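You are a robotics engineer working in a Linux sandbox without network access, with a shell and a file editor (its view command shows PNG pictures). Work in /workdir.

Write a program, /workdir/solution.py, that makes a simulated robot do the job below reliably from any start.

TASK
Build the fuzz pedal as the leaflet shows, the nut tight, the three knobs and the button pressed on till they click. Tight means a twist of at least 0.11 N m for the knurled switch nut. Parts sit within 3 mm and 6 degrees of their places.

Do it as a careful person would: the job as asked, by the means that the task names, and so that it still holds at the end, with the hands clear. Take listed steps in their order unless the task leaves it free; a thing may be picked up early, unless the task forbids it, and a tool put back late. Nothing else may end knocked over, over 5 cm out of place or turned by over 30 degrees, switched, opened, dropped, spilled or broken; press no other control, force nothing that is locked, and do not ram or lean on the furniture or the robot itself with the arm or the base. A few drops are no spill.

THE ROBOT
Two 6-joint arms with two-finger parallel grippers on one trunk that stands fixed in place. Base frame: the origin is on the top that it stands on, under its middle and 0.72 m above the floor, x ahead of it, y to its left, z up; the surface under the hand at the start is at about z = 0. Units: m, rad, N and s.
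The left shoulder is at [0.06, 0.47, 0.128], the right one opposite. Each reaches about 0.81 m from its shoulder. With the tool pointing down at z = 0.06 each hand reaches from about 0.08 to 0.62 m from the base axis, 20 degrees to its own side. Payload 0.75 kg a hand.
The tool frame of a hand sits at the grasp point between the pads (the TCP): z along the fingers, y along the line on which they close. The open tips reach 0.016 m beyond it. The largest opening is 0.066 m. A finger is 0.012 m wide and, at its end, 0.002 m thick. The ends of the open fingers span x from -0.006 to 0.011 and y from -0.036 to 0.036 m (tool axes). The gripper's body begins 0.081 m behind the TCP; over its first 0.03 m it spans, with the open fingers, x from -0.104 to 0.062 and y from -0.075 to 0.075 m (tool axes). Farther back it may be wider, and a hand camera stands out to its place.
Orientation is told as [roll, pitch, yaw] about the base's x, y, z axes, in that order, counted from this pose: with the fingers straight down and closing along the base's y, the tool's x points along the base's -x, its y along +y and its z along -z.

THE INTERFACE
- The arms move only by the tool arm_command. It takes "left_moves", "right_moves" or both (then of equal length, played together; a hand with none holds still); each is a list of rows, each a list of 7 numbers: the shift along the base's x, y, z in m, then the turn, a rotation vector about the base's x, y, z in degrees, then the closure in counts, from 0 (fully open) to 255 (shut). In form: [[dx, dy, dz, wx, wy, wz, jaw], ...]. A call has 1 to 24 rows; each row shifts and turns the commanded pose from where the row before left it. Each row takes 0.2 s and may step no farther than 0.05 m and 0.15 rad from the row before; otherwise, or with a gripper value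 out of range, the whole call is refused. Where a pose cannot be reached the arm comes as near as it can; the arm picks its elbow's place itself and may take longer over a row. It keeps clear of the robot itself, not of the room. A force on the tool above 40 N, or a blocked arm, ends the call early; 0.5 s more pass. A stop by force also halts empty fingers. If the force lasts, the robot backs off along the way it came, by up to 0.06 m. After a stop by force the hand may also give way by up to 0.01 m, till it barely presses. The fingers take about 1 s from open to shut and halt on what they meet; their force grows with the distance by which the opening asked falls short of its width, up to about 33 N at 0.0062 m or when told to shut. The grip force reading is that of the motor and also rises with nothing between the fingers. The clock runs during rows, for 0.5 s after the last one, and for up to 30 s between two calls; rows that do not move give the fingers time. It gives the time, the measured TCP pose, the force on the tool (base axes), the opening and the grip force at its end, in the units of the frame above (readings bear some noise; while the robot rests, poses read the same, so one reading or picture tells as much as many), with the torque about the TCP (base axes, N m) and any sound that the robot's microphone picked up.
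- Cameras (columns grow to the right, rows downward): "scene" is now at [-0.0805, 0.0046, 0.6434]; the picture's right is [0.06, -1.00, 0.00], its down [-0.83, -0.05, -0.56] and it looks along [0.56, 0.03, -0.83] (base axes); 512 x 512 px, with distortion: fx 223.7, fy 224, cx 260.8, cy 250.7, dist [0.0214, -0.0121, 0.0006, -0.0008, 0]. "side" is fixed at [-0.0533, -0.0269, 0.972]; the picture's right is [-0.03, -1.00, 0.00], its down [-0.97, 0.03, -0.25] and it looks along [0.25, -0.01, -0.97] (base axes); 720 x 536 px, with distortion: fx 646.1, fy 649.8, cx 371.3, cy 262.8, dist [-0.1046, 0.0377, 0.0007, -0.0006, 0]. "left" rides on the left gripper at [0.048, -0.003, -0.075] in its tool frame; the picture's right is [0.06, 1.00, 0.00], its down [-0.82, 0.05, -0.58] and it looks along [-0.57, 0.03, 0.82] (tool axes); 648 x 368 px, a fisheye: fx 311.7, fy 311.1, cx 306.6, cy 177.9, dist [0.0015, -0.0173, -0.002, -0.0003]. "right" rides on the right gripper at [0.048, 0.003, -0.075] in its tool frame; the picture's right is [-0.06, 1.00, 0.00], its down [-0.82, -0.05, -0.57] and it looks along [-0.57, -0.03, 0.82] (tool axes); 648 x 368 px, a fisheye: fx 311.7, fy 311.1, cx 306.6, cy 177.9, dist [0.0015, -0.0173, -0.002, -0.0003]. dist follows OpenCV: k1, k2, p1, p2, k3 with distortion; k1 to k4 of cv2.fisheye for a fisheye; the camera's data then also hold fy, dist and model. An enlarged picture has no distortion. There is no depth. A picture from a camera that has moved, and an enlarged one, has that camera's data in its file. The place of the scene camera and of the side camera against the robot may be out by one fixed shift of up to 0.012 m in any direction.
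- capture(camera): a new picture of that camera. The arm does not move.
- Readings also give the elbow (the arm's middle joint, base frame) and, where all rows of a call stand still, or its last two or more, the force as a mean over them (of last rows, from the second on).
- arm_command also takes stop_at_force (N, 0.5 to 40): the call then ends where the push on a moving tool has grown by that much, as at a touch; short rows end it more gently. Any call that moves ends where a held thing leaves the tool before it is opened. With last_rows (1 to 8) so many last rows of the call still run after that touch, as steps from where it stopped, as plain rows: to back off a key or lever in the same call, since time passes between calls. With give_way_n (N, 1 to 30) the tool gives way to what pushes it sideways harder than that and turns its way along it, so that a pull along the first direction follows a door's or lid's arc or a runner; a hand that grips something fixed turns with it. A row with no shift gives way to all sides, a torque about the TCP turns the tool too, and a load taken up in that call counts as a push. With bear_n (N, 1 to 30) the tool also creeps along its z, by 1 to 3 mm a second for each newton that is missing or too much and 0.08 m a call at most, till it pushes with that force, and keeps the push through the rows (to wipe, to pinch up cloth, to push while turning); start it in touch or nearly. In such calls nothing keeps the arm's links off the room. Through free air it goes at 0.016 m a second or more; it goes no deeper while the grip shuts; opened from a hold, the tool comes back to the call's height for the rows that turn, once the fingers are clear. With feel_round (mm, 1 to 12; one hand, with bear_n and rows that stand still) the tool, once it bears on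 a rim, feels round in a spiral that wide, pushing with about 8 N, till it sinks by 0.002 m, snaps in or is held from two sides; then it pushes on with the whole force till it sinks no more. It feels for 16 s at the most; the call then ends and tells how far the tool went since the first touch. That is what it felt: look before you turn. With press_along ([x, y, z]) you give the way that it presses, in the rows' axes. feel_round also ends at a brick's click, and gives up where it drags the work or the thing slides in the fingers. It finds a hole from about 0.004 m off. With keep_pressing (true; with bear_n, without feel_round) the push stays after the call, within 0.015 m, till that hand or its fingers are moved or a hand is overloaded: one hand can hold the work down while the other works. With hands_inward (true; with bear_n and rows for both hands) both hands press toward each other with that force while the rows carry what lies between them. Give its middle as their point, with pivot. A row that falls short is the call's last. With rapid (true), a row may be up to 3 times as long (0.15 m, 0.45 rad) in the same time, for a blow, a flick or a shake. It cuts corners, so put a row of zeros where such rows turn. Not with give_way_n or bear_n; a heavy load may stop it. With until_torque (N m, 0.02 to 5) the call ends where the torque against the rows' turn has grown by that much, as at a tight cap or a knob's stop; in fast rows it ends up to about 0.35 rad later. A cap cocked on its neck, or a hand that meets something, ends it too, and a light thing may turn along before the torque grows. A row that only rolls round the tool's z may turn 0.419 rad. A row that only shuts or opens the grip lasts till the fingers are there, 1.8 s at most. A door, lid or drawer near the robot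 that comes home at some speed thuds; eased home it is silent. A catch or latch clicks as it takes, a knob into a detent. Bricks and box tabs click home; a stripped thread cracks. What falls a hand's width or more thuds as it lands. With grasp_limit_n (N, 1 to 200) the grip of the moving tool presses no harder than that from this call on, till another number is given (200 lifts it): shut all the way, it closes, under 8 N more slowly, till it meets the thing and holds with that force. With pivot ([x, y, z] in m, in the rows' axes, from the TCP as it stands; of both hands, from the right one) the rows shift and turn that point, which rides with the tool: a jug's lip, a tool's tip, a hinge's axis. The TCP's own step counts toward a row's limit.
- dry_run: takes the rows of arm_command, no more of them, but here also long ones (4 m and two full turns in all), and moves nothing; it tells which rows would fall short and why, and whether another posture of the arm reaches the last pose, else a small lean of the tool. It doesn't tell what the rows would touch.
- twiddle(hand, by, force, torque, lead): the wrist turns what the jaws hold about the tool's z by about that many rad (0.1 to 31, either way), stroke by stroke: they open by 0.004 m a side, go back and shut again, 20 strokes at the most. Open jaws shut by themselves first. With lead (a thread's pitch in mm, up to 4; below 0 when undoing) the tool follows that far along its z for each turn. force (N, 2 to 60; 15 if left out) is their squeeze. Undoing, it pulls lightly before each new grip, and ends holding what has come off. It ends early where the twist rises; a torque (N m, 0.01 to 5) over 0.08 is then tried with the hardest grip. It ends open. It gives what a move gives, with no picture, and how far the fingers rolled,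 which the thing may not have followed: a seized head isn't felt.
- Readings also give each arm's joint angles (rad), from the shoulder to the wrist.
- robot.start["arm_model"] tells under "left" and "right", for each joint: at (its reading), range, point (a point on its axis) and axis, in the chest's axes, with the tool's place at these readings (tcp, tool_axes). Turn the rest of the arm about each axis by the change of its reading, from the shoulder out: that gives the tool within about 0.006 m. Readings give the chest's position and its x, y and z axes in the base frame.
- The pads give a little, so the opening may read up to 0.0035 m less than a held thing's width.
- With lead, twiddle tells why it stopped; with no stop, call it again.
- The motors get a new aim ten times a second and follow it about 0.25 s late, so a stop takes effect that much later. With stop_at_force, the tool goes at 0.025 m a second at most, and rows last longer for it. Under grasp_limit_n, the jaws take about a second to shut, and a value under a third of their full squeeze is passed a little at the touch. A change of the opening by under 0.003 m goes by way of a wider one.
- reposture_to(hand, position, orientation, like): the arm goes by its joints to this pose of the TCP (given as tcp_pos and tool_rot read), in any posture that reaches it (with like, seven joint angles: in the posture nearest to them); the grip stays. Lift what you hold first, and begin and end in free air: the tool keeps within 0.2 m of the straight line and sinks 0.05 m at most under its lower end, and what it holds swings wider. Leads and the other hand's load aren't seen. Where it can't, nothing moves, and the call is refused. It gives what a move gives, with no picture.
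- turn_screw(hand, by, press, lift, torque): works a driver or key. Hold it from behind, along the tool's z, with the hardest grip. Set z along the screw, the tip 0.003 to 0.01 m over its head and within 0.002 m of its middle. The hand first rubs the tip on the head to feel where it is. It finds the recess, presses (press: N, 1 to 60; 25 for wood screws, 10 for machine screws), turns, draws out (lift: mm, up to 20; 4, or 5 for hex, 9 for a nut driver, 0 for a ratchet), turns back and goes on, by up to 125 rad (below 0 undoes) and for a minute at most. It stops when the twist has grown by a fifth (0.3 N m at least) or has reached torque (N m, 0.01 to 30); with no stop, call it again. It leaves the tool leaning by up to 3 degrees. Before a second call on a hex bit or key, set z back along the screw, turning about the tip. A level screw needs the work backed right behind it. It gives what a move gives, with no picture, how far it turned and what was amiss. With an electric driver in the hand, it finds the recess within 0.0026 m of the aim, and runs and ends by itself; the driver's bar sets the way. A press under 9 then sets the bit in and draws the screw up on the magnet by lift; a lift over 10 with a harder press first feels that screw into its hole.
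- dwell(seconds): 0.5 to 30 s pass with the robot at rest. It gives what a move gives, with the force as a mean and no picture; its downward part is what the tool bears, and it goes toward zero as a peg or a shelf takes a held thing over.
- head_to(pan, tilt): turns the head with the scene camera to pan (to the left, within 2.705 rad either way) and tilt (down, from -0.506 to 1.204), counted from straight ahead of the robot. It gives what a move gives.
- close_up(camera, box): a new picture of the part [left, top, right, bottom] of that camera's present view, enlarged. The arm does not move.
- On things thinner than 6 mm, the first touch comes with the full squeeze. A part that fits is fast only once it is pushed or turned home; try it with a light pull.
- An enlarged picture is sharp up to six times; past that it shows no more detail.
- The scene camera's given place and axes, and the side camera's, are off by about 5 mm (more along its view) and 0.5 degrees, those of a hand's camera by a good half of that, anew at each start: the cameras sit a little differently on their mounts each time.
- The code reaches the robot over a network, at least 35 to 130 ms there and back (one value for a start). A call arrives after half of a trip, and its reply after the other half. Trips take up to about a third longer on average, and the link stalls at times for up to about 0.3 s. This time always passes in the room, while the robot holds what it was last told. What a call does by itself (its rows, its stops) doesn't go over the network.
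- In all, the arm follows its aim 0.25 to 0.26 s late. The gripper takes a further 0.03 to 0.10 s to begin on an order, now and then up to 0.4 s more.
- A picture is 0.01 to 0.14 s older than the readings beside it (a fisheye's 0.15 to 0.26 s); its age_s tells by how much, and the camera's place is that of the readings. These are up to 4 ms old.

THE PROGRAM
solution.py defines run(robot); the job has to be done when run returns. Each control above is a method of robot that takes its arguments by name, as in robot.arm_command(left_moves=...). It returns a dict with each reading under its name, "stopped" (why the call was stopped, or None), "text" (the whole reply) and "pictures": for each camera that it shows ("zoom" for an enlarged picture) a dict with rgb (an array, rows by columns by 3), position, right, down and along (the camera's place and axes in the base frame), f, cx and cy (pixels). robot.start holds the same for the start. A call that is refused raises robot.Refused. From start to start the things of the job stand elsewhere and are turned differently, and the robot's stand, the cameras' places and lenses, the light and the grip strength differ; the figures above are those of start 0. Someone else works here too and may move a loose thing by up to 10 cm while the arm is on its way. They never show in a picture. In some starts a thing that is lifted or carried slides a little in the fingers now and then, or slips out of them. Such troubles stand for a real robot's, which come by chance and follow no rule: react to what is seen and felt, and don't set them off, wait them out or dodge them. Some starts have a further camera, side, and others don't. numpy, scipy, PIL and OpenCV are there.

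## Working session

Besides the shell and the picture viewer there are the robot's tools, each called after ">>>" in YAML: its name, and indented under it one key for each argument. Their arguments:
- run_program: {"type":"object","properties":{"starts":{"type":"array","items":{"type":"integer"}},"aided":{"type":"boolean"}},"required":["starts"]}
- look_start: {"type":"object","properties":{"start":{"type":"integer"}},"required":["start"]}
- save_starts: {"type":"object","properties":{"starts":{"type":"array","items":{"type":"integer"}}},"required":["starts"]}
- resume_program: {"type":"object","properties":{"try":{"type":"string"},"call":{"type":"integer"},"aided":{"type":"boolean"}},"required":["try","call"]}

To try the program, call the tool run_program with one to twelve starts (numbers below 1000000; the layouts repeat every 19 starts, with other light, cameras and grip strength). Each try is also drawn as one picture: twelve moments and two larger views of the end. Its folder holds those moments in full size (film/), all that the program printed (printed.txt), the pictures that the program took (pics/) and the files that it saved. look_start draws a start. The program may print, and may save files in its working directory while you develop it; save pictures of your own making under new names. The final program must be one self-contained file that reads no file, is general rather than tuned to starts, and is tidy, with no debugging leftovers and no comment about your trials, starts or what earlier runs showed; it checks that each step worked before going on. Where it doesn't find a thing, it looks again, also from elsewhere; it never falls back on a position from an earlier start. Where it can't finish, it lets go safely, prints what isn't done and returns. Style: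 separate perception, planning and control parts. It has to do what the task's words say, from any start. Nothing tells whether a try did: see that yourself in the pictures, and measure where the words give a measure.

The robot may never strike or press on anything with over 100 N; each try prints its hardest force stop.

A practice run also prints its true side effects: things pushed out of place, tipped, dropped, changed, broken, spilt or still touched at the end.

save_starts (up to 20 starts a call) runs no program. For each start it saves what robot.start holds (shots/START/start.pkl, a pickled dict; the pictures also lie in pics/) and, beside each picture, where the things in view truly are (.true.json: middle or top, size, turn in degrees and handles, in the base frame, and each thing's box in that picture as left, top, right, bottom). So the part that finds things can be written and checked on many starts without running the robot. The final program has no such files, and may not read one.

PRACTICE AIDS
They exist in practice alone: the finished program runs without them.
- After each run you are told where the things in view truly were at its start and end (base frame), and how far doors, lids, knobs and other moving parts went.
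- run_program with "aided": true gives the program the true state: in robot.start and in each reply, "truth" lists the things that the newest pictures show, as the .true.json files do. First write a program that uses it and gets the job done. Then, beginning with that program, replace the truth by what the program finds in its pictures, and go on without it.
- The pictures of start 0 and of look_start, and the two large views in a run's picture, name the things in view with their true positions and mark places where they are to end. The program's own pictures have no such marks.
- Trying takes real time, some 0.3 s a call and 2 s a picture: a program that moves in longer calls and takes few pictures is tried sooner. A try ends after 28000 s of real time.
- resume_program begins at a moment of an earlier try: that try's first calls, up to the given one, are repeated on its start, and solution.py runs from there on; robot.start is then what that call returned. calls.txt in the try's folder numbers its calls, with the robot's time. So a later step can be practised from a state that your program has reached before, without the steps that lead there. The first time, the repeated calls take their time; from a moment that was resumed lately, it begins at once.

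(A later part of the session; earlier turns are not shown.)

```bash
cd /workdir && cat src/30_fit.py src/35_belief.py
```

```text
# ======================================================================================
# Perception: fitting a model's edges to a picture
# ======================================================================================

class View:
    """An enlarged (pinhole) picture with its brightness and colour gradients at several scales."""

    CHANNELS = np.array([[0.33, 0.45, 0.22], [0.9, -0.9, 0.0], [0.35, 0.35, -0.7]], np.float32)

    def __init__(self, picture):
        self.rgb = picture["rgb"]
        self.f, self.centre = float(picture["f"]), np.array([picture["cx"], picture["cy"]], float)
        self.size = np.array(self.rgb.shape[1::-1])
        self.frame = camera_frame(picture)
        self._levels = {}

    def project(self, points):
        return self.centre + self.f * points[:, :2] / np.maximum(points[:, 2:], 1e-4)

    def ray(self, pixels):
        pixels = np.atleast_2d(pixels)
        return np.c_[(pixels - self.centre) / self.f, np.ones(len(pixels))]

    def level(self, level):
        """Gradients along x and y and the local brightness of the picture halved `level` times."""
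        if level not in self._levels:
            image = cv2.transform(self.rgb.astype(np.float32), self.CHANNELS)
            for _ in range(level):
                image = cv2.pyrDown(image)
            image = cv2.GaussianBlur(image, (0, 0), 0.7)
            slopes = [cv2.Sobel(image, cv2.CV_32F, dx, 1 - dx, scale=0.125) for dx in (1, 0)]
            self._levels[level] = (*slopes, cv2.GaussianBlur(image[..., 0], (0, 0), 2.0) + 12)
        return self._levels[level]

    def oriented(self, level):
        """Edge strength for each of eight directions of the edge's normal, slightly widened."""
        if ("oriented", level) not in self._levels:
            gx, gy, light = self.level(level)
            xx, yy, xy = (gx * gx).sum(2), (gy * gy).sum(2), (gx * gy).sum(2)
            maps = []
            for angle in np.arange(8) * np.pi / 8:
                cos, sin = np.float32(np.cos(angle)), np.float32(np.sin(angle))
                across = cos * cos * xx + 2 * cos * sin * xy + sin * sin * yy
                power = np.maximum(across - 3 * (xx + yy - across), 0) / light ** 2
                strength = power / (power + np.float32(0.045 ** 2))
                maps.append(cv2.GaussianBlur(strength, (0, 0), 0.8) - 0.6 * cv2.blur(strength, (9, 9)))
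            self._levels["oriented", level] = maps
        return self._levels["oriented", level]


def camera_frame(picture):
    left, _, right = np.linalg.svd(np.array([picture["right"], picture["down"], picture["along"]], float).T)
    return pose(picture["position"], left @ right)


def visible_edges(view, shape, seen, blockers):
    """Pixels, normals, weights and pose derivatives of the edges in sight.

    `seen` is the part's pose in the camera frame; `blockers` lists (shape, pose in the camera
    frame, margin) of whatever may stand in front of it.
    """
    eye = inverse(seen)[:3, 3]
    points, tangents, weights = shape.edges(eye)
    in_camera = apply(seen, points)
    pixels = view.project(in_camera)
    keep = (weights > 0) & (in_camera[:, 2] > 0.02) & np.all((pixels > 4) & (pixels < view.size - 5), 1)
    keep[keep] = ~shape.hides(points[keep], eye, -0.12 * MM)
    for other, frame, margin in blockers:
        back = inverse(frame)
        keep[keep] = ~other.hides(apply(back, in_camera[keep]), back[:3, 3], margin)
    points, in_camera, pixels = points[keep], in_camera[keep], pixels[keep]
    along = (view.project(in_camera + 1e-4 * tangents[keep] @ seen[:3, :3].T) - pixels) * in_camera[:, 2:] / view.f / 1e-4
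    normals = unit(np.c_[-along[:, 1], along[:, 0]])
    depth = in_camera[:, 2:]
    by_shift = view.f / depth * np.c_[normals, -(normals * in_camera[:, :2]).sum(1) / depth[:, 0]] @ seen[:3, :3]
    weights = weights[keep] * np.clip(np.linalg.norm(along, axis=1), 0, 1)
    return pixels, normals, weights, np.c_[by_shift, np.cross(points, by_shift)]


def edge_peaks(view, level, pixels, normals, reach):
    """Offsets (in full-size pixels) and strengths of the edges found along each normal."""
    scale = 2 ** level
    steps = np.arange(-reach - 1, reach + 2, dtype=np.float32)
    tangents = np.c_[normals[:, 1], -normals[:, 0]]
    grid = (pixels[:, None, None] / scale + steps[None, :, None, None] * normals[:, None, None]
            + np.array([-2.0, 0, 2.0])[None, None, :, None] * tangents[:, None, None])
    grid = grid.reshape(len(pixels), -1, 2).astype(np.float32)
    gx, gy, light = (cv2.remap(image, grid, None, cv2.INTER_LINEAR, borderMode=cv2.BORDER_REPLICATE)
                     .reshape(len(pixels), len(steps), 3, -1).mean(2) for image in view.level(level))
    nx, ny = normals[:, 0, None, None], normals[:, 1, None, None]
    across, along = ((gx * nx + gy * ny) ** 2).sum(2), ((gx * ny - gy * nx) ** 2).sum(2)
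    size = np.sqrt(across)
    before, here, after = size[:, :-2], size[:, 1:-1], size[:, 2:]
    around = np.minimum(np.roll(size, 3, 1), np.roll(size, -3, 1))[:, 1:-1]
    power = np.maximum((here - 0.7 * np.minimum(around, here)) ** 2 - 4 * along[:, 1:-1], 0)
    strength = ((here >= before) & (here > after)) * np.sqrt(power) / light[:, 1:-1, 0]
    offsets = steps[1:-1] + np.clip(0.5 * (before - after) / np.minimum(before - 2 * here + after, -1e-6), -0.5, 0.5)
    return offsets * scale, strength


@dataclass
class Fit:
    seen: np.ndarray            # the part's pose in the camera frame
    information: np.ndarray     # what the picture alone says about a step of that pose
    score: float                # share of the expected edges that were found
    support: float              # weight of the edges found

    @property
    def merit(self):
        """The edges found less most of those missed; unlike the score, it does not favour a part's plainer side."""
        return self.support * (1.8 - 0.8 / max(self.score, 1e-6))


def match_edges(offsets, strength, predicted, width):
    """Where each sample's edge most likely lies, how sure that is, and how well it is met."""
    near = np.exp(-0.5 * ((offsets - predicted[:, None]) / width) ** 2)
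    power = strength ** 2
    votes = near * power / (power + 0.08 ** 2)
    total = votes.sum(1) + 1e-9
    return (votes * offsets).sum(1) / total, total / (total + 0.1), (near * power / (power + 0.03 ** 2)).max(1)


def refine(view, shape, seen, prior, covariance, blockers=(), levels=(2, 1, 0, 0)):
    """Pull the pose onto the picture's edges, from coarse to fine, held near the prior pose."""
    stiffness = np.linalg.inv(covariance)
    fit = Fit(seen, np.zeros((6, 6)), 0.0, 0.0)
    for level in levels:
        pixels, normals, weights, slopes = visible_edges(view, shape, fit.seen, blockers)
        if len(pixels) < 12:
            return Fit(fit.seen, np.zeros((6, 6)), 0.0, 0.0)
        offsets, strength = edge_peaks(view, level, pixels, normals, 7)
        error, step = offset(prior, fit.seen), np.zeros(6)
        noise = np.hypot(0.5 * 2 ** level, 0.06 * MM * view.f / np.linalg.norm(fit.seen[:3, 3]))
        worth = weights * min(1.0, 40 / weights.sum()) / noise ** 2
        for width in np.array([2.6, 2.6, 1.9, 1.9, 1.4, 1.4, 1.1, 1.1]) * 2 ** level:
            target, sure, _ = match_edges(offsets, strength, slopes @ step, width)
            information = slopes.T @ (slopes * (sure * worth)[:, None])
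            step = np.linalg.solve(information + stiffness, slopes.T @ (sure * worth * target) - stiffness @ error)
        found = match_edges(offsets, strength, slopes @ step, 1.3 * 2 ** level)[2] @ weights
        fit = Fit(nudged(fit.seen, step), information, found / weights.sum(), found)
    return fit


def slide(view, shape, seen, radius, level, blockers=()):
    """The best shift of the model across the picture within `radius` pixels: (score, shifted pose)."""
    pixels, normals, weights, _ = visible_edges(view, shape, seen, blockers)
    if len(pixels) < 12:
        return -1.0, seen
    every = max(1, len(pixels) // 140)
    pixels, normals, weights = pixels[::every], normals[::every], weights[::every]
    scale = 2 ** level
    reach = int(np.ceil(radius / scale))
    maps = view.oriented(level)
    height, width = maps[0].shape
    bins = np.round(np.arctan2(normals[:, 1], normals[:, 0]) / (np.pi / 8)).astype(int) % 8
    total = np.zeros((2 * reach + 1, 2 * reach + 1), np.float32)
    for (u, v), direction, weight in zip(np.round(pixels / scale).astype(int) - reach, bins, weights.astype(np.float32)):
        u0, v0, u1, v1 = max(u, 0), max(v, 0), min(u + 2 * reach + 1, width), min(v + 2 * reach + 1, height)
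        total[v0 - v:v1 - v, u0 - u:u1 - u] += weight * maps[direction][v0:v1, u0:u1]
    row, column = np.unravel_index(np.argmax(total), total.shape)
    middle = pixels.mean(0)
    old, new = unit(view.ray([middle, middle + scale * np.array([column - reach, row - reach])]))
    return total[row, column] / (weights.sum() + 3), pose(rotation=rot(np.cross(old, new))) @ seen


def guesses(view, shape, prior, covariance, blockers, level):
    """Poses round the prior that differ in the model's size and turn, spaced to suit the level."""
    _, normals, weights, slopes = visible_edges(view, shape, prior, blockers)
    if len(weights) < 12:
        return [prior]
    root = np.linalg.cholesky(covariance)
    scale = np.sqrt(weights / weights.sum())[:, None]
    moves = scale * slopes @ root
    moves -= scale * normals @ np.linalg.lstsq(scale * normals, moves, rcond=None)[0]
    _, sizes, ways = np.linalg.svd(moves, full_matrices=False)
    spacing = 1.5 * 2 ** level
    while np.prod(2 * (counts := np.floor(2.5 * sizes / spacing + 0.3).astype(int)) + 1) > 80:
        spacing *= 1.15
    steps = [np.array(index) * spacing / np.maximum(sizes, 1e-6)
             for index in itertools.product(*(range(-n, n + 1) for n in counts))]
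    return [nudged(prior, root @ ways.T @ step) for step in steps if step @ step < 12]


def level_for(shape, per_metre):
    """How often a picture may be halved for a search while the part stays recognisable."""
    return int(np.clip(np.log2(np.ptp(shape.corners(), axis=0).max() * per_metre / 45), 0, 2))


def locate(view, shape, prior, covariance, blockers=(), keep=3):
    """Search the picture round the prior pose and return the fit that explains it best."""
    middle = apply(prior, shape.middle())
    per_metre = view.f / max(np.linalg.norm(middle), 0.03)
    across = prior[:3, :3] @ carried_over(pose(shape.middle()))[:3]
    across -= np.outer(unit(middle), unit(middle) @ across)
    radius = 3 * np.sqrt(np.linalg.eigvalsh(across @ covariance @ across.T)[-1]) * per_metre + 8
    level = level_for(shape, per_metre)
    slid = [slide(view, shape, guess, radius, level, blockers) for guess in guesses(view, shape, prior, covariance, blockers, level)]
    slid.sort(key=lambda entry: -entry[0])
    starts = [(seen, (level, *range(level, 0, -1), 0, 0)) for _, seen in slid[:max(keep, len(slid) // 10)]]
    starts += [(seen, (0, 0, 0)) for seen in (prior, slid[0][1])]       # close edges run together in a halved picture

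    def likelihood(fit):
        error = offset(prior, fit.seen)
        return fit.support / (fit.support / max(fit.score, 1e-6) + 8) - 0.002 * error @ np.linalg.solve(covariance, error)

    return max((refine(view, shape, seen, prior, covariance, blockers, levels) for seen, levels in starts), key=likelihood)


def best_of(view, shape, candidates, reach, covariance, blockers=(), keep=6):
    """The best fit among many candidate poses, each of which may lie `reach` off across the picture."""
    per_metre = view.f / np.linalg.norm(candidates[0][:3, 3])
    slid = [slide(view, shape, seen, reach * per_metre, level_for(shape, per_metre), blockers) for seen in candidates]
    slid.sort(key=lambda entry: -entry[0])
    return max((locate(view, shape, seen, covariance, blockers, keep=2) for _, seen in slid[:keep]), key=lambda fit: fit.score)


def colours_at(view, seen, points):
    """The picture's colours at points of a part's frame, given as an array of rows by columns by 3."""
    pixels = view.project(apply(seen, points.reshape(-1, 3))).reshape(*points.shape[:2], 2).astype(np.float32)
    return cv2.remap(view.rgb.astype(np.float32), pixels, None, cv2.INTER_LINEAR, borderMode=cv2.BORDER_REPLICATE)


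def pointer_turn(view, seen):
    """By how much a knob's pointer is turned from the y of the fitted pose, and how clearly it shows."""
    turns, radii = np.arange(180) * 2 * DEG, np.linspace(2.5, 6, 8) * MM
    points = np.dstack([-np.outer(radii, np.sin(turns)), np.outer(radii, np.cos(turns)), np.full((8, 180), 16.1 * MM)])
    light = np.log(colours_at(view, seen, points) + 10)
    beside = np.roll(light, 15, 1), np.roll(light, -15, 1)
    stripe = np.median(np.minimum(*(np.linalg.norm(light - side, axis=2) for side in beside)), 0)
    stripe = np.convolve(np.tile(stripe, 3), np.ones(7) / 7, "same")[180:360]
    near = np.abs(wrap(turns - turns[np.argmax(stripe)])) < 25 * DEG
    return np.angle((stripe[near] ** 2 * np.exp(1j * turns[near])).sum()), stripe.max() - stripe[~near].max()


# ======================================================================================
# Perception: one joint estimate of where hands, cameras and things truly are
# ======================================================================================

class Belief:
    """A Kalman filter over a tree of frames whose root, None, is the robot's base frame.

    A hand hangs on its arm's read joint angles plus two unknown errors for each joint: a lasting
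    bias, and a play that changes whenever the joint turns.
    """

    BIAS = np.array([15, 20, 20, 40, 40, 40]) * 1e-3
    PLAY = np.array([1.2, 1.5, 2.0, 4.0, 4.0, 4.0]) * 1e-3

    def __init__(self):
        self.parent, self.local, self.block = {}, {}, {}
        self.shapes, self.chains, self.angles = {}, {}, {}
        self.covariance = np.zeros((0, 0))
        self.berth = 0.0        # further room to leave round the microphone and the leaflets

    def add_arm(self, hand, chain, angles):
        self.chains[hand], self.angles[hand] = chain, angles
        self.place(hand + " bias", None, np.zeros(6), np.diag(self.BIAS ** 2))
        self.place(hand + " play", None, np.zeros(6), np.diag(self.PLAY ** 2))
        self.place(hand, None, pose(), spread(0.5 * MM, 0.15 * DEG))

    def place(self, name, parent, local, covariance):
        """Set a frame anew, forgetting what was known of it."""
        if name not in self.block:
            self.block[name] = slice(len(self.covariance), len(self.covariance) + 6)
            self.covariance = block_diag(self.covariance, covariance)
        block = self.block[name]
        self.covariance[block, :] = self.covariance[:, block] = 0
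        self.covariance[block, block] = covariance
        self.parent[name], self.local[name] = parent, local

    def loosen(self, name, covariance):
        self.covariance[self.block[name], self.block[name]] += covariance

    def attach(self, name, parent):
        """Let a frame ride on another one from now on."""
        local, slopes = self._between(parent, name)
        change = np.eye(len(self.covariance))
        change[self.block[name]] = slopes
        self.covariance = change @ self.covariance @ change.T
        self.parent[name], self.local[name] = parent, local

    def restate(self, name, change):
        """Replace a frame by one that is fixed to it, as when a part turns out to lie the other way round."""
        block, slopes = self.block[name], carried_over(change)
        self.local[name] = self.local[name] @ change
        self.covariance[block, :] = slopes @ self.covariance[block, :]
        self.covariance[:, block] = self.covariance[:, block] @ slopes.T

    def riders(self, name):
        """The things that ride on a frame."""
        return [other for other in self.shapes if self.parent[other] == name]

    def goes_with_hand(self, name):
        return name is not None and (name in HANDS or self.goes_with_hand(self.parent[name]))

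    def arm_moved(self, hand, angles):
        kept = np.exp(-np.abs(angles - self.angles[hand]) / 0.04 - 0.02)
        block = self.block[hand + " play"]
        self.covariance[block, :] *= kept[:, None]
        self.covariance[:, block] *= kept
        self.covariance[block, block] += np.diag((1 - kept ** 2) * self.PLAY ** 2)
        self.local[hand + " play"] *= kept
        self.angles[hand] = angles

    def true_chain(self, hand):
        """The arm's kinematics from read joint angles to where the fingers truly are."""
        chain = copy.copy(self.chains[hand])
        chain.zero = chain.zero - self.local[hand + " bias"] - self.local[hand + " play"]
        chain.tool = chain.tool @ self.local[hand]
        return chain

    def _frame(self, name):
        slopes = np.zeros((6, len(self.covariance)))
        if name is None:
            return pose(), slopes
        if name in self.chains:
            frame, by_joint = self.true_chain(name).jacobian(self.angles[name])
            slopes[:, self.block[name + " bias"]] = slopes[:, self.block[name + " play"]] = by_joint
        else:
            above, slopes = self._frame(self.parent[name])
            frame, slopes = above @ self.local[name], carried_over(self.local[name]) @ slopes
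        slopes[:, self.block[name]] += np.eye(6)
        return frame, slopes

    def _between(self, outer, name):
        (first, first_slopes), (second, second_slopes) = self._frame(outer), self._frame(name)
        between = inverse(first) @ second
        return between, second_slopes - carried_over(between) @ first_slopes

    def pose(self, name, outer=None):
        return self._between(outer, name)[0]

    def doubt(self, name, outer=None):
        slopes = self._between(outer, name)[1]
        return slopes @ self.covariance @ slopes.T

    def observe(self, name, outer, measured, information):
        """Take in a measurement of one frame's pose in another; it may leave directions open."""
        start, change = dict(self.local), np.zeros(len(self.covariance))
        for _ in range(3):
            between, slopes = self._between(outer, name)
            reach = self.covariance @ slopes.T
            gain = reach @ np.linalg.solve(np.eye(6) + information @ slopes @ reach, information)
            change = gain @ (offset(between, measured) + slopes @ change)
            for key, block in self.block.items():
                self.local[key] = start[key] + change[block] if start[key].ndim == 1 else nudged(start[key], change[block])
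        self.covariance -= gain @ reach.T
        self.covariance = (self.covariance + self.covariance.T) / 2

    def observe_height(self, name, frame, doubt):
        """Take in that a thing lies as high as this pose does."""
        upward = np.r_[frame[2, :3], 0, 0, 0]
        self.observe(name, None, frame, np.outer(upward, upward) / doubt ** 2)
```

```bash
cd /workdir && cat src/00_head.py src/20_shape.py src/25_parts.py
```

```text
"""Assemble the fuzz pedal: battery, circuit board, shell, washer, nut, three knobs, button.

The file has four parts: geometry helpers, perception (part models, edge fitting, the search of
the table, the estimate of where everything truly is), planning (kinematics, clearance, choice
of grasps) and control (arm servo, picking, fitting, the job itself).
Poses are 4x4 matrices; lengths are in metres unless a name or docstring says millimetres.
"""
import contextlib
import copy
import functools
import itertools
from dataclasses import dataclass, field

import cv2
import numpy as np
from scipy.linalg import block_diag
from scipy.spatial import ConvexHull
from scipy.spatial.transform import Rotation

MM = 1e-3
DEG = np.pi / 180
EX, EY, EZ = np.eye(3)
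HANDS = ("left", "right")


# ======================================================================================
# Perception: models of the parts
# ======================================================================================

class Shape:
    """Edges and solids of a part, given in millimetres in the part's own frame.

    An edge between two faces counts fully where it is an outline, and by its `crease` factor
    where both faces are in sight, since faces of one colour may differ little.
    """

    def __init__(self, spacing):
        self.spacing = spacing
        self.samples = np.zeros((0, 14))    # point, tangent, two face normals, weight, crease factor
        self.rounding = np.zeros(0)         # for the first samples, the radius by which their edge is rounded
        self.hulls, self.cones, self.outlined = [], [], []
        self.pieces = []                    # for each solid, points that span it

    def _add(self, points, tangents, faces, weight, crease):
        if weight > 0:
            vectors = [np.broadcast_to(v, points.shape) for v in (points * MM, tangents, *faces)]
            self.samples = np.vstack([self.samples, np.c_[np.hstack(vectors), np.tile((weight, crease), (len(points), 1))]])

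    def _shares(self, length):
        count = max(2, int(round(length / self.spacing)))
        return (np.arange(count) + 0.5) / count

    def line(self, start, end, faces=(EZ, -EZ), weight=1.0, crease=1.0):
        start, way = np.array(start, float), np.subtract(end, start)
        self._add(start + self._shares(np.linalg.norm(way))[:, None] * way, unit(way), faces, weight, crease)

    def rectangle(self, x, y, z, weight=1.0, crease=1.0, face=None):
        """A printed rectangle or, with `face`, the rim of a box's top or bottom."""
        corners = [(x[0], y[0], z), (x[1], y[0], z), (x[1], y[1], z), (x[0], y[1], z)]
        for k, side in enumerate((-EX, -EY, EX, EY)):
            self.line(corners[k], corners[k - 1], (EZ, EZ) if face is None else (face, side), weight, crease)

    def ring(self, x, y, z, radius, weight=1.0, crease=1.0, faces=(EZ, EZ), slope=0.0):
        """A printed ring or a hole or, with one face only, the rim of a round solid."""
        angles = 2 * np.pi * self._shares(max(2 * np.pi * radius, 12 * self.spacing))
        out = np.c_[np.cos(angles), np.sin(angles), 0 * angles]
        self._add((x, y, z) + radius * out, np.cross(EZ, out), (*faces, out - slope * EZ)[:2], weight, crease)

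    def bore(self, radius):
        """A hole in the middle of the underside."""
        self.ring(0, 0, 0, radius, faces=(-EZ, -EZ))

    def hull(self, corners):
        """A convex solid that hides things but adds no edges."""
        corners = np.array(corners, float) * MM
        self.hulls.append(np.unique(ConvexHull(corners).equations.round(7), axis=0))
        self.pieces.append(corners)

    def box(self, x, y, z, top=1.0, side=1.0, foot=1.0, crease=0.4):
        self.hull(list(itertools.product(x, y, z)))
        self.rectangle(x, y, z[1], top, crease, EZ)
        self.rectangle(x, y, z[0], foot, crease, -EZ)
        for i, j in itertools.product((0, 1), repeat=2):
            self.line((x[i], y[j], z[0]), (x[i], y[j], z[1]), ((2 * i - 1) * EX, (2 * j - 1) * EY), side, crease)

    def rounded_box(self, x, y, z, radius):
        """A box with rounded edges, of which only the outlines show; it has to be the shape's first piece."""
        inner = [(low + radius, high - radius) for low, high in (x, y, z)]
        self.box(*inner, crease=0)
        self.rounding = np.full(len(self.samples), radius * MM)
        self.hulls, self.pieces = [], []
        self.hull([corner + sign * radius * axis for corner in itertools.product(*inner) for axis in np.eye(3) for sign in (-1, 1)])

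    def cone(self, x, y, z, radius, top=1.0, side=1.0, foot=1.0, crease=0.4):
        """An upright cylinder or, with two radii, the stump of a cone."""
        radius = np.broadcast_to(radius, 2)
        solid = np.array([x, y, z[0], z[1], radius[0], radius[1]]) * MM
        slope = (radius[1] - radius[0]) / (z[1] - z[0])
        self.cones.append(solid)
        self.pieces.append(np.array([(x + r * np.cos(angle), y + r * np.sin(angle), h)
                                     for r, h in zip(radius, z) for angle in np.arange(12) * np.pi / 6]) * MM)
        self.ring(x, y, z[0], radius[0], foot, crease, [-EZ], slope)
        self.ring(x, y, z[1], radius[1], top, crease, [EZ], slope)
        if side > 0:
            self.outlined.append((solid, self._shares(z[1] - z[0]), side))

    def edges(self, eye):
        """Points, tangents and weights of all edges, with the round solids' outlines for this eye."""
        sight = unit(eye - self.samples[:, :3])
        less, more = np.sort([(sight * self.samples[:, k:k + 3]).sum(1) for k in (6, 9)], 0)
        creases = self.samples[:, 13] * np.clip((less - 0.08) / 0.14, 0, 1)
        weights = [self.samples[:, 12] * np.where(less > 0, creases, more > 0)]
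        points, tangents = [self.samples[:, :3].copy()], [self.samples[:, 3:6]]
        rounded = slice(len(self.rounding))
        aside = unit(np.cross(sight[rounded], tangents[0][rounded]))
        outward = np.sign((aside * (self.samples[rounded, 6:9] + self.samples[rounded, 9:12])).sum(1))
        points[0][rounded] += aside * (outward * self.rounding)[:, None]
        for (x, y, z0, z1, r0, r1), shares, weight in self.outlined:
            slope, away = (r1 - r0) / (z1 - z0), np.hypot(eye[0] - x, eye[1] - y)
            cosine = (r0 + slope * (eye[2] - z0)) / max(away, 1e-9)
            if abs(cosine) < 0.95:
                for sign in (-1, 1):
                    angle = np.arctan2(eye[1] - y, eye[0] - x) + sign * np.arccos(cosine)
                    out = np.array([np.cos(angle), np.sin(angle), 0])
                    way = (r1 - r0) * out + (z1 - z0) * EZ
                    points.append(np.array([x, y, z0]) + r0 * out + shares[:, None] * way)
                    tangents.append(np.tile(unit(way), (len(shares), 1)))
                    weights.append(np.full(len(shares), weight))
        return np.vstack(points), np.vstack(tangents), np.concatenate(weights)

    def hides(self, points, eye, margin):
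        """Which points the solids, grown by the margin, hide from the eye."""
        rays = eye - points
        rays = np.where(np.abs(rays) < 1e-9, 1e-9, rays)
        hidden = np.zeros(len(points), bool)
        for planes in self.hulls:
            rate = rays @ planes[:, :3].T
            crossing = (margin - planes[:, 3] - points @ planes[:, :3].T) / np.where(rate == 0, 1e-12, rate)
            hidden |= np.where(rate < 0, crossing, 0).max(1) < np.where(rate >= 0, crossing, 1).min(1).clip(max=1)
        flat = (rays[:, :2] ** 2).sum(1)
        for x, y, z0, z1, r0, r1 in self.cones:
            near, far = (z0 - margin - points[:, 2]) / rays[:, 2], (z1 + margin - points[:, 2]) / rays[:, 2]
            enter, leave = np.maximum(np.minimum(near, far), 0), np.minimum(np.maximum(near, far), 1)
            start = points[:, :2] - (x, y)
            closest = np.clip(-(start * rays[:, :2]).sum(1) / flat, enter, leave)
            for at in (closest, enter, leave):
                radius = r0 + (r1 - r0) * (points[:, 2] + at * rays[:, 2] - z0) / (z1 - z0) + margin
                hidden |= (enter < leave) & (np.linalg.norm(start + at[:, None] * rays[:, :2], axis=1) < radius)
        return hidden

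    def distance(self, points):
        """How far each point lies outside the solids; near a corner the figure is a little low."""
        gaps = [(points @ planes[:, :3].T + planes[:, 3]).max(1) for planes in self.hulls]
        for x, y, z0, z1, r0, r1 in self.cones:
            aside = np.hypot(points[:, 0] - x, points[:, 1] - y) - max(r0, r1)
            gaps.append(np.maximum(aside, np.maximum(z0 - points[:, 2], points[:, 2] - z1)))
        return np.min(gaps, 0)

    def bounds(self):
        points = np.vstack(self.pieces)
        return points.min(0), points.max(0)

    def corners(self):
        return np.array(list(itertools.product(*zip(*self.bounds()))))

    def middle(self):
        return np.mean(self.bounds(), 0)


# Part frames have their origin in the middle of the underside, with z up. The base's switch is at
# its -y end; the battery's terminals face its +x; a knob's pointer lies along its +y.
SWITCH = (0, -39)
SHAFTS = {"red": (-16, 40), "cream": (16, 40), "blue": (0, 16)}


def base_shape():
    shape = Shape(2.0)
    shape.box((-28.6, 28.6), (-55.6, 55.6), (0, 3.9), side=0, foot=0.4)
    for y in (-25, 5):
        shape.box((-19.9, 19.9), (y - 0.72, y + 0.72), (3.9, 7.7), crease=0)
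    for sign in (-1, 1):
        shape.box((sign * 25.7 - 0.72, sign * 25.7 + 0.72), (-17.9, -2.1), (3.9, 7.7), crease=0)
        shape.cone(sign * 19, 14, (3.9, 9.9), 3.9)
        shape.cone(sign * 19, 14, (9.9, 16), 2, top=0, foot=0)
        shape.cone(sign * 19, 14, (16, 20), (2, 0.7), top=0, foot=0)
    shape.box((-19.9, 19.9), (44.3, 49.2), (3.9, 9.9), top=0.6, side=0.6, foot=0.6)
    shape.box((-8.8, 8.8), (SWITCH[1] - 8.8, SWITCH[1] + 8.8), (3.9, 30), crease=0.2)
    return switch_shape(shape)


def switch_shape(shape):
    """Adds the switch's threaded bush and its plunger."""
    shape.cone(*SWITCH, (30, 43.5), 5.8, top=0.5, foot=0)
    shape.cone(*SWITCH, (43.5, 55.2), 4, foot=0, crease=0)
    shape.cone(*SWITCH, (55.2, 58), (4, 1.5), top=0, side=0.5, foot=0)
    return shape


def battery_shape():
    shape = Shape(1.3)
    shape.rounded_box((-23.1, 23.1), (-13, 13), (0, 17), 1.1)
    shape.rectangle((9.4, 21.3), (-11.2, 11.2), 17.3)
    return shape


def board_shape():
    shape = Shape(1.3)
    shape.box((-24.4, 24.4), (-21.9, 21.9), (0.1, 1.5), side=0, crease=0.1)
    for sign in (-1, 1):
        shape.ring(sign * 19, -16, 1.5, 2.58)
    for x, y in SHAFTS.values():
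        shape.cone(x, y - 30, (1.5, 20.05), 7.8, crease=0.2)
    return shafts_shape(shape)


def shafts_shape(shape):
    """Adds the shafts for the knobs, in the board's frame."""
    for x, y in SHAFTS.values():
        shape.cone(x, y - 30, (20.05, 31.7), 3, top=0.7, foot=0.5, crease=0)
        shape.cone(x, y - 30, (31.7, 33.8), (3, 1.05), top=0.5, side=0.5, foot=0, crease=0)
    return shape


def shell_shape():
    shape = Shape(2.0)
    shape.box((-29, 29), (-56, 56), (0, 29), crease=0.6)
    shape.ring(*SWITCH, 29, 6.53)
    for x, y in SHAFTS.values():
        shape.ring(x, y, 29, 3.97)
    return shape


def ring_shape(outer, inner, height):
    shape = Shape(0.8)
    shape.cone(0, 0, (0, height), outer, crease=0.7)
    shape.ring(0, 0, height, inner)
    shape.bore(inner)
    return shape


def button_shape():
    shape = Shape(0.8)
    shape.cone(0, 0, (0, 10.8), 12)
    shape.ring(0, 0, 8, 12, weight=0.2, faces=[-EZ])
    shape.bore(4.3)
    return shape


def knob_shape(pointer=True):
    shape = Shape(0.8)
    shape.cone(0, 0, (0, 14.4), 8.45, crease=0.2)
    shape.cone(0, 0, (14.4, 16), (8.45, 7), foot=0, crease=0.2)
    shape.ring(0, 0, 10.1, 8.45, weight=0.2, faces=[-EZ])
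    shape.bore(3.3)
    if pointer:
        shape.rectangle((-0.82, 0.82), (0, 7), 16.2, weight=2)
    return shape


FULL_OPENING = 66.0                     # mm
PADS = np.array([2.4, 0, 11]) * MM      # the middle of the pads in the tool frame


@functools.lru_cache(maxsize=64)
def finger_shape(opening):
    """Both fingers in the tool frame, at an opening in millimetres, as the hand's camera sees them."""
    shape = Shape(1.0)
    for sign in (-1, 1):
        inner, outer = sign * opening / 2, sign * (opening / 2 + 1.46)
        shape.line((7.45, inner, 16), (-2.65, inner, 16), weight=3)
        shape.line((7.45, inner, 16), (7.45, outer, 16), weight=3)
        shape.line((-2.65, inner, 16), (-13.15, inner + sign * 2.91, -14))
        shape.line((7.45, outer, 16), (14.4, outer + sign * 10.44, -14))
        shape.hull([(2.4 + x * half, y, z) for x in (-1, 1) for half, y, z in (
            (4.8, inner + sign * 0.3, 15.7), (4.8, outer - sign * 0.3, 15.7),
            (25, inner + sign * 6.2, -44), (17, outer + sign * 20, -44))])
    return shape


def tray_shape(length, width):
    shape = Shape(4.0)
    shape.box((-length / 2, length / 2), (-width / 2, width / 2), (0, 8), side=0, foot=0.5)
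    return shape


def solid(x, y, z):
    shape = Shape(10.0)
    shape.hull(list(itertools.product(x, y, z)))
    return shape


def pillar(*steps):
    """Upright cylinders on one axis, each given as (radius, foot, top)."""
    shape = Shape(3.0)
    for radius, foot, top in steps:
        shape.cone(0, 0, (foot, top), radius)
    return shape


def microphone_shape():
    shape = pillar((23, 225, 280), (21, 280, 340), (26, 340, 356), (5, 356, 400))
    for height in (238, 252, 266):
        shape.ring(0, 0, height, 23, faces=[-EZ])
    return shape


def leaflet_shape():
    """The row of leaflets; the origin lies on their front foot line, and they lean back along x."""
    shape = Shape(10.0)
    shape.hull([(x, y, z) for y in (-900, 900) for x, z in ((0, 0), (200, 0), (200, 270), (95, 270))])
    return shape


@dataclass
class Grip:
    centre: tuple               # where the middle of the pads goes (mm)
    width: float                # of the part between the pads (mm)
    turns: tuple = tuple(range(0, 360, 15))     # of the closing line from the part's y (degrees)
    cost: float = 0.0           # how much less good it is than the best grip


@dataclass
class Part:
    label: str
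    shape: Shape
    grips: list
    seat: tuple = (0, 0, 0)     # its place on the base (mm)
    stops: list = ()            # just above each thing that guides it: height over its seat and aim's tolerance (mm)
    round: bool = False         # whether every turn about its axis looks and fits the same


def knob_part(colour):
    return Part(colour + " knob", knob_shape(), [Grip((0, 0, 9.5), 17)], (*SHAFTS[colour], 34), [(14, 1)])


PARTS = {
    "base": Part("base", base_shape(), [Grip((*SWITCH, 21), 17.6, (0, 180)), Grip((*SWITCH, 21), 17.6, (90, 270), 4)]),
    "battery": Part("battery", battery_shape(), [Grip((1, 0, 12), 48, (90, 270)), Grip((0, 0, 11), 26, (0, 180), 1)],
                    (-0.6, -10, 4), [(7, 0.7)]),
    "board": Part("circuit board", board_shape(), [Grip((0, 10, 13), 47.6, (90, 270)), Grip((0, -15, 15), 16, (90, 270), 3)],
                  (0, 30, 10), [(14, 0.8)]),
    "shell": Part("shell", shell_shape(), [Grip((0, -28, 19), 58, (90, 270)), Grip((0, 0, 19), 58, (90, 270), 2),
                                           Grip((0, 28, 19), 58, (90, 270), 4)],
                  (0, 0, 4), [(31, 1.2), (18.5, 0.8)]),
    "washer": Part("washer", ring_shape(10.45, 6.5, 2.5), [Grip((0, 0, 2), 21), Grip((0, 0, 4.2), 21, cost=2)],
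                   (*SWITCH, 33), [(29, 1.2), (13, 0.45)], True),
    "nut": Part("nut", ring_shape(10.5, 6.4, 8), [Grip((0, 0, 6.5), 21)], (*SWITCH, 35.5),
                [(26.5, 1.2), (10.5, 0.45)], True),
    "red": knob_part("red"),
    "cream": knob_part("cream"),
    "blue": knob_part("blue"),
    "button": Part("button", button_shape(), [Grip((0, 0, 7), 24)], (*SWITCH, 50), [(12, 1)], True),
}
RINGS = ("washer", "nut")       # they are let go at their last stop and slide down the bush
CLICKING = (*SHAFTS, "button")
PLAIN_KNOB = knob_shape(pointer=False)
BARE_SHAFTS = shafts_shape(Shape(1.3))


def plain_shape(name):
    """A part's shape without what would tell how a knob is turned."""
    return PLAIN_KNOB if name in SHAFTS else PARTS[name].shape


def seat_of(name):
    return pose(np.array(PARTS[name].seat) * MM)


def swung(tool, frame):
    """The poses that a held part takes when it swings round the line between the pads."""
    pads = tool @ pose(PADS)
    return [pads @ pose(rotation=rot(swing * DEG * EY)) @ inverse(pads) @ frame for swing in range(-80, 81, 8)]


def turned_about_switch(frame):
    """The poses that the shell takes when the pedal turns along with the nut, and the one end for end."""
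    switch = pose((*np.multiply(SWITCH, MM), 0))
    return [turned @ inverse(switch) for turned in spun(frame @ switch, range(-120, 25, 6))] + spun(frame, [180])


def cocked(base):
    """The poses of a ring that hangs askew on the end of the switch's bush."""
    top = base @ pose(np.array([*SWITCH, 43.5]) * MM)
    return [turned @ pose((0, 0.005, 0), rot(tilt * DEG * EX)) @ pose((0, -0.0065, 0))
            for turned in spun(top, range(0, 360, 30)) for tilt in (0, 18, 35)]


def resting(name, roll):
    """A part's pose on a level floor, with its middle over the origin, rolled over by so many degrees."""
    shape = PARTS[name].shape
    frame = pose(rotation=rot(roll * DEG * (EY if name == "shell" else EX)))
    return shifted(frame, -np.r_[apply(frame, shape.middle())[:2], apply(frame, shape.corners())[:, 2].min()])
```

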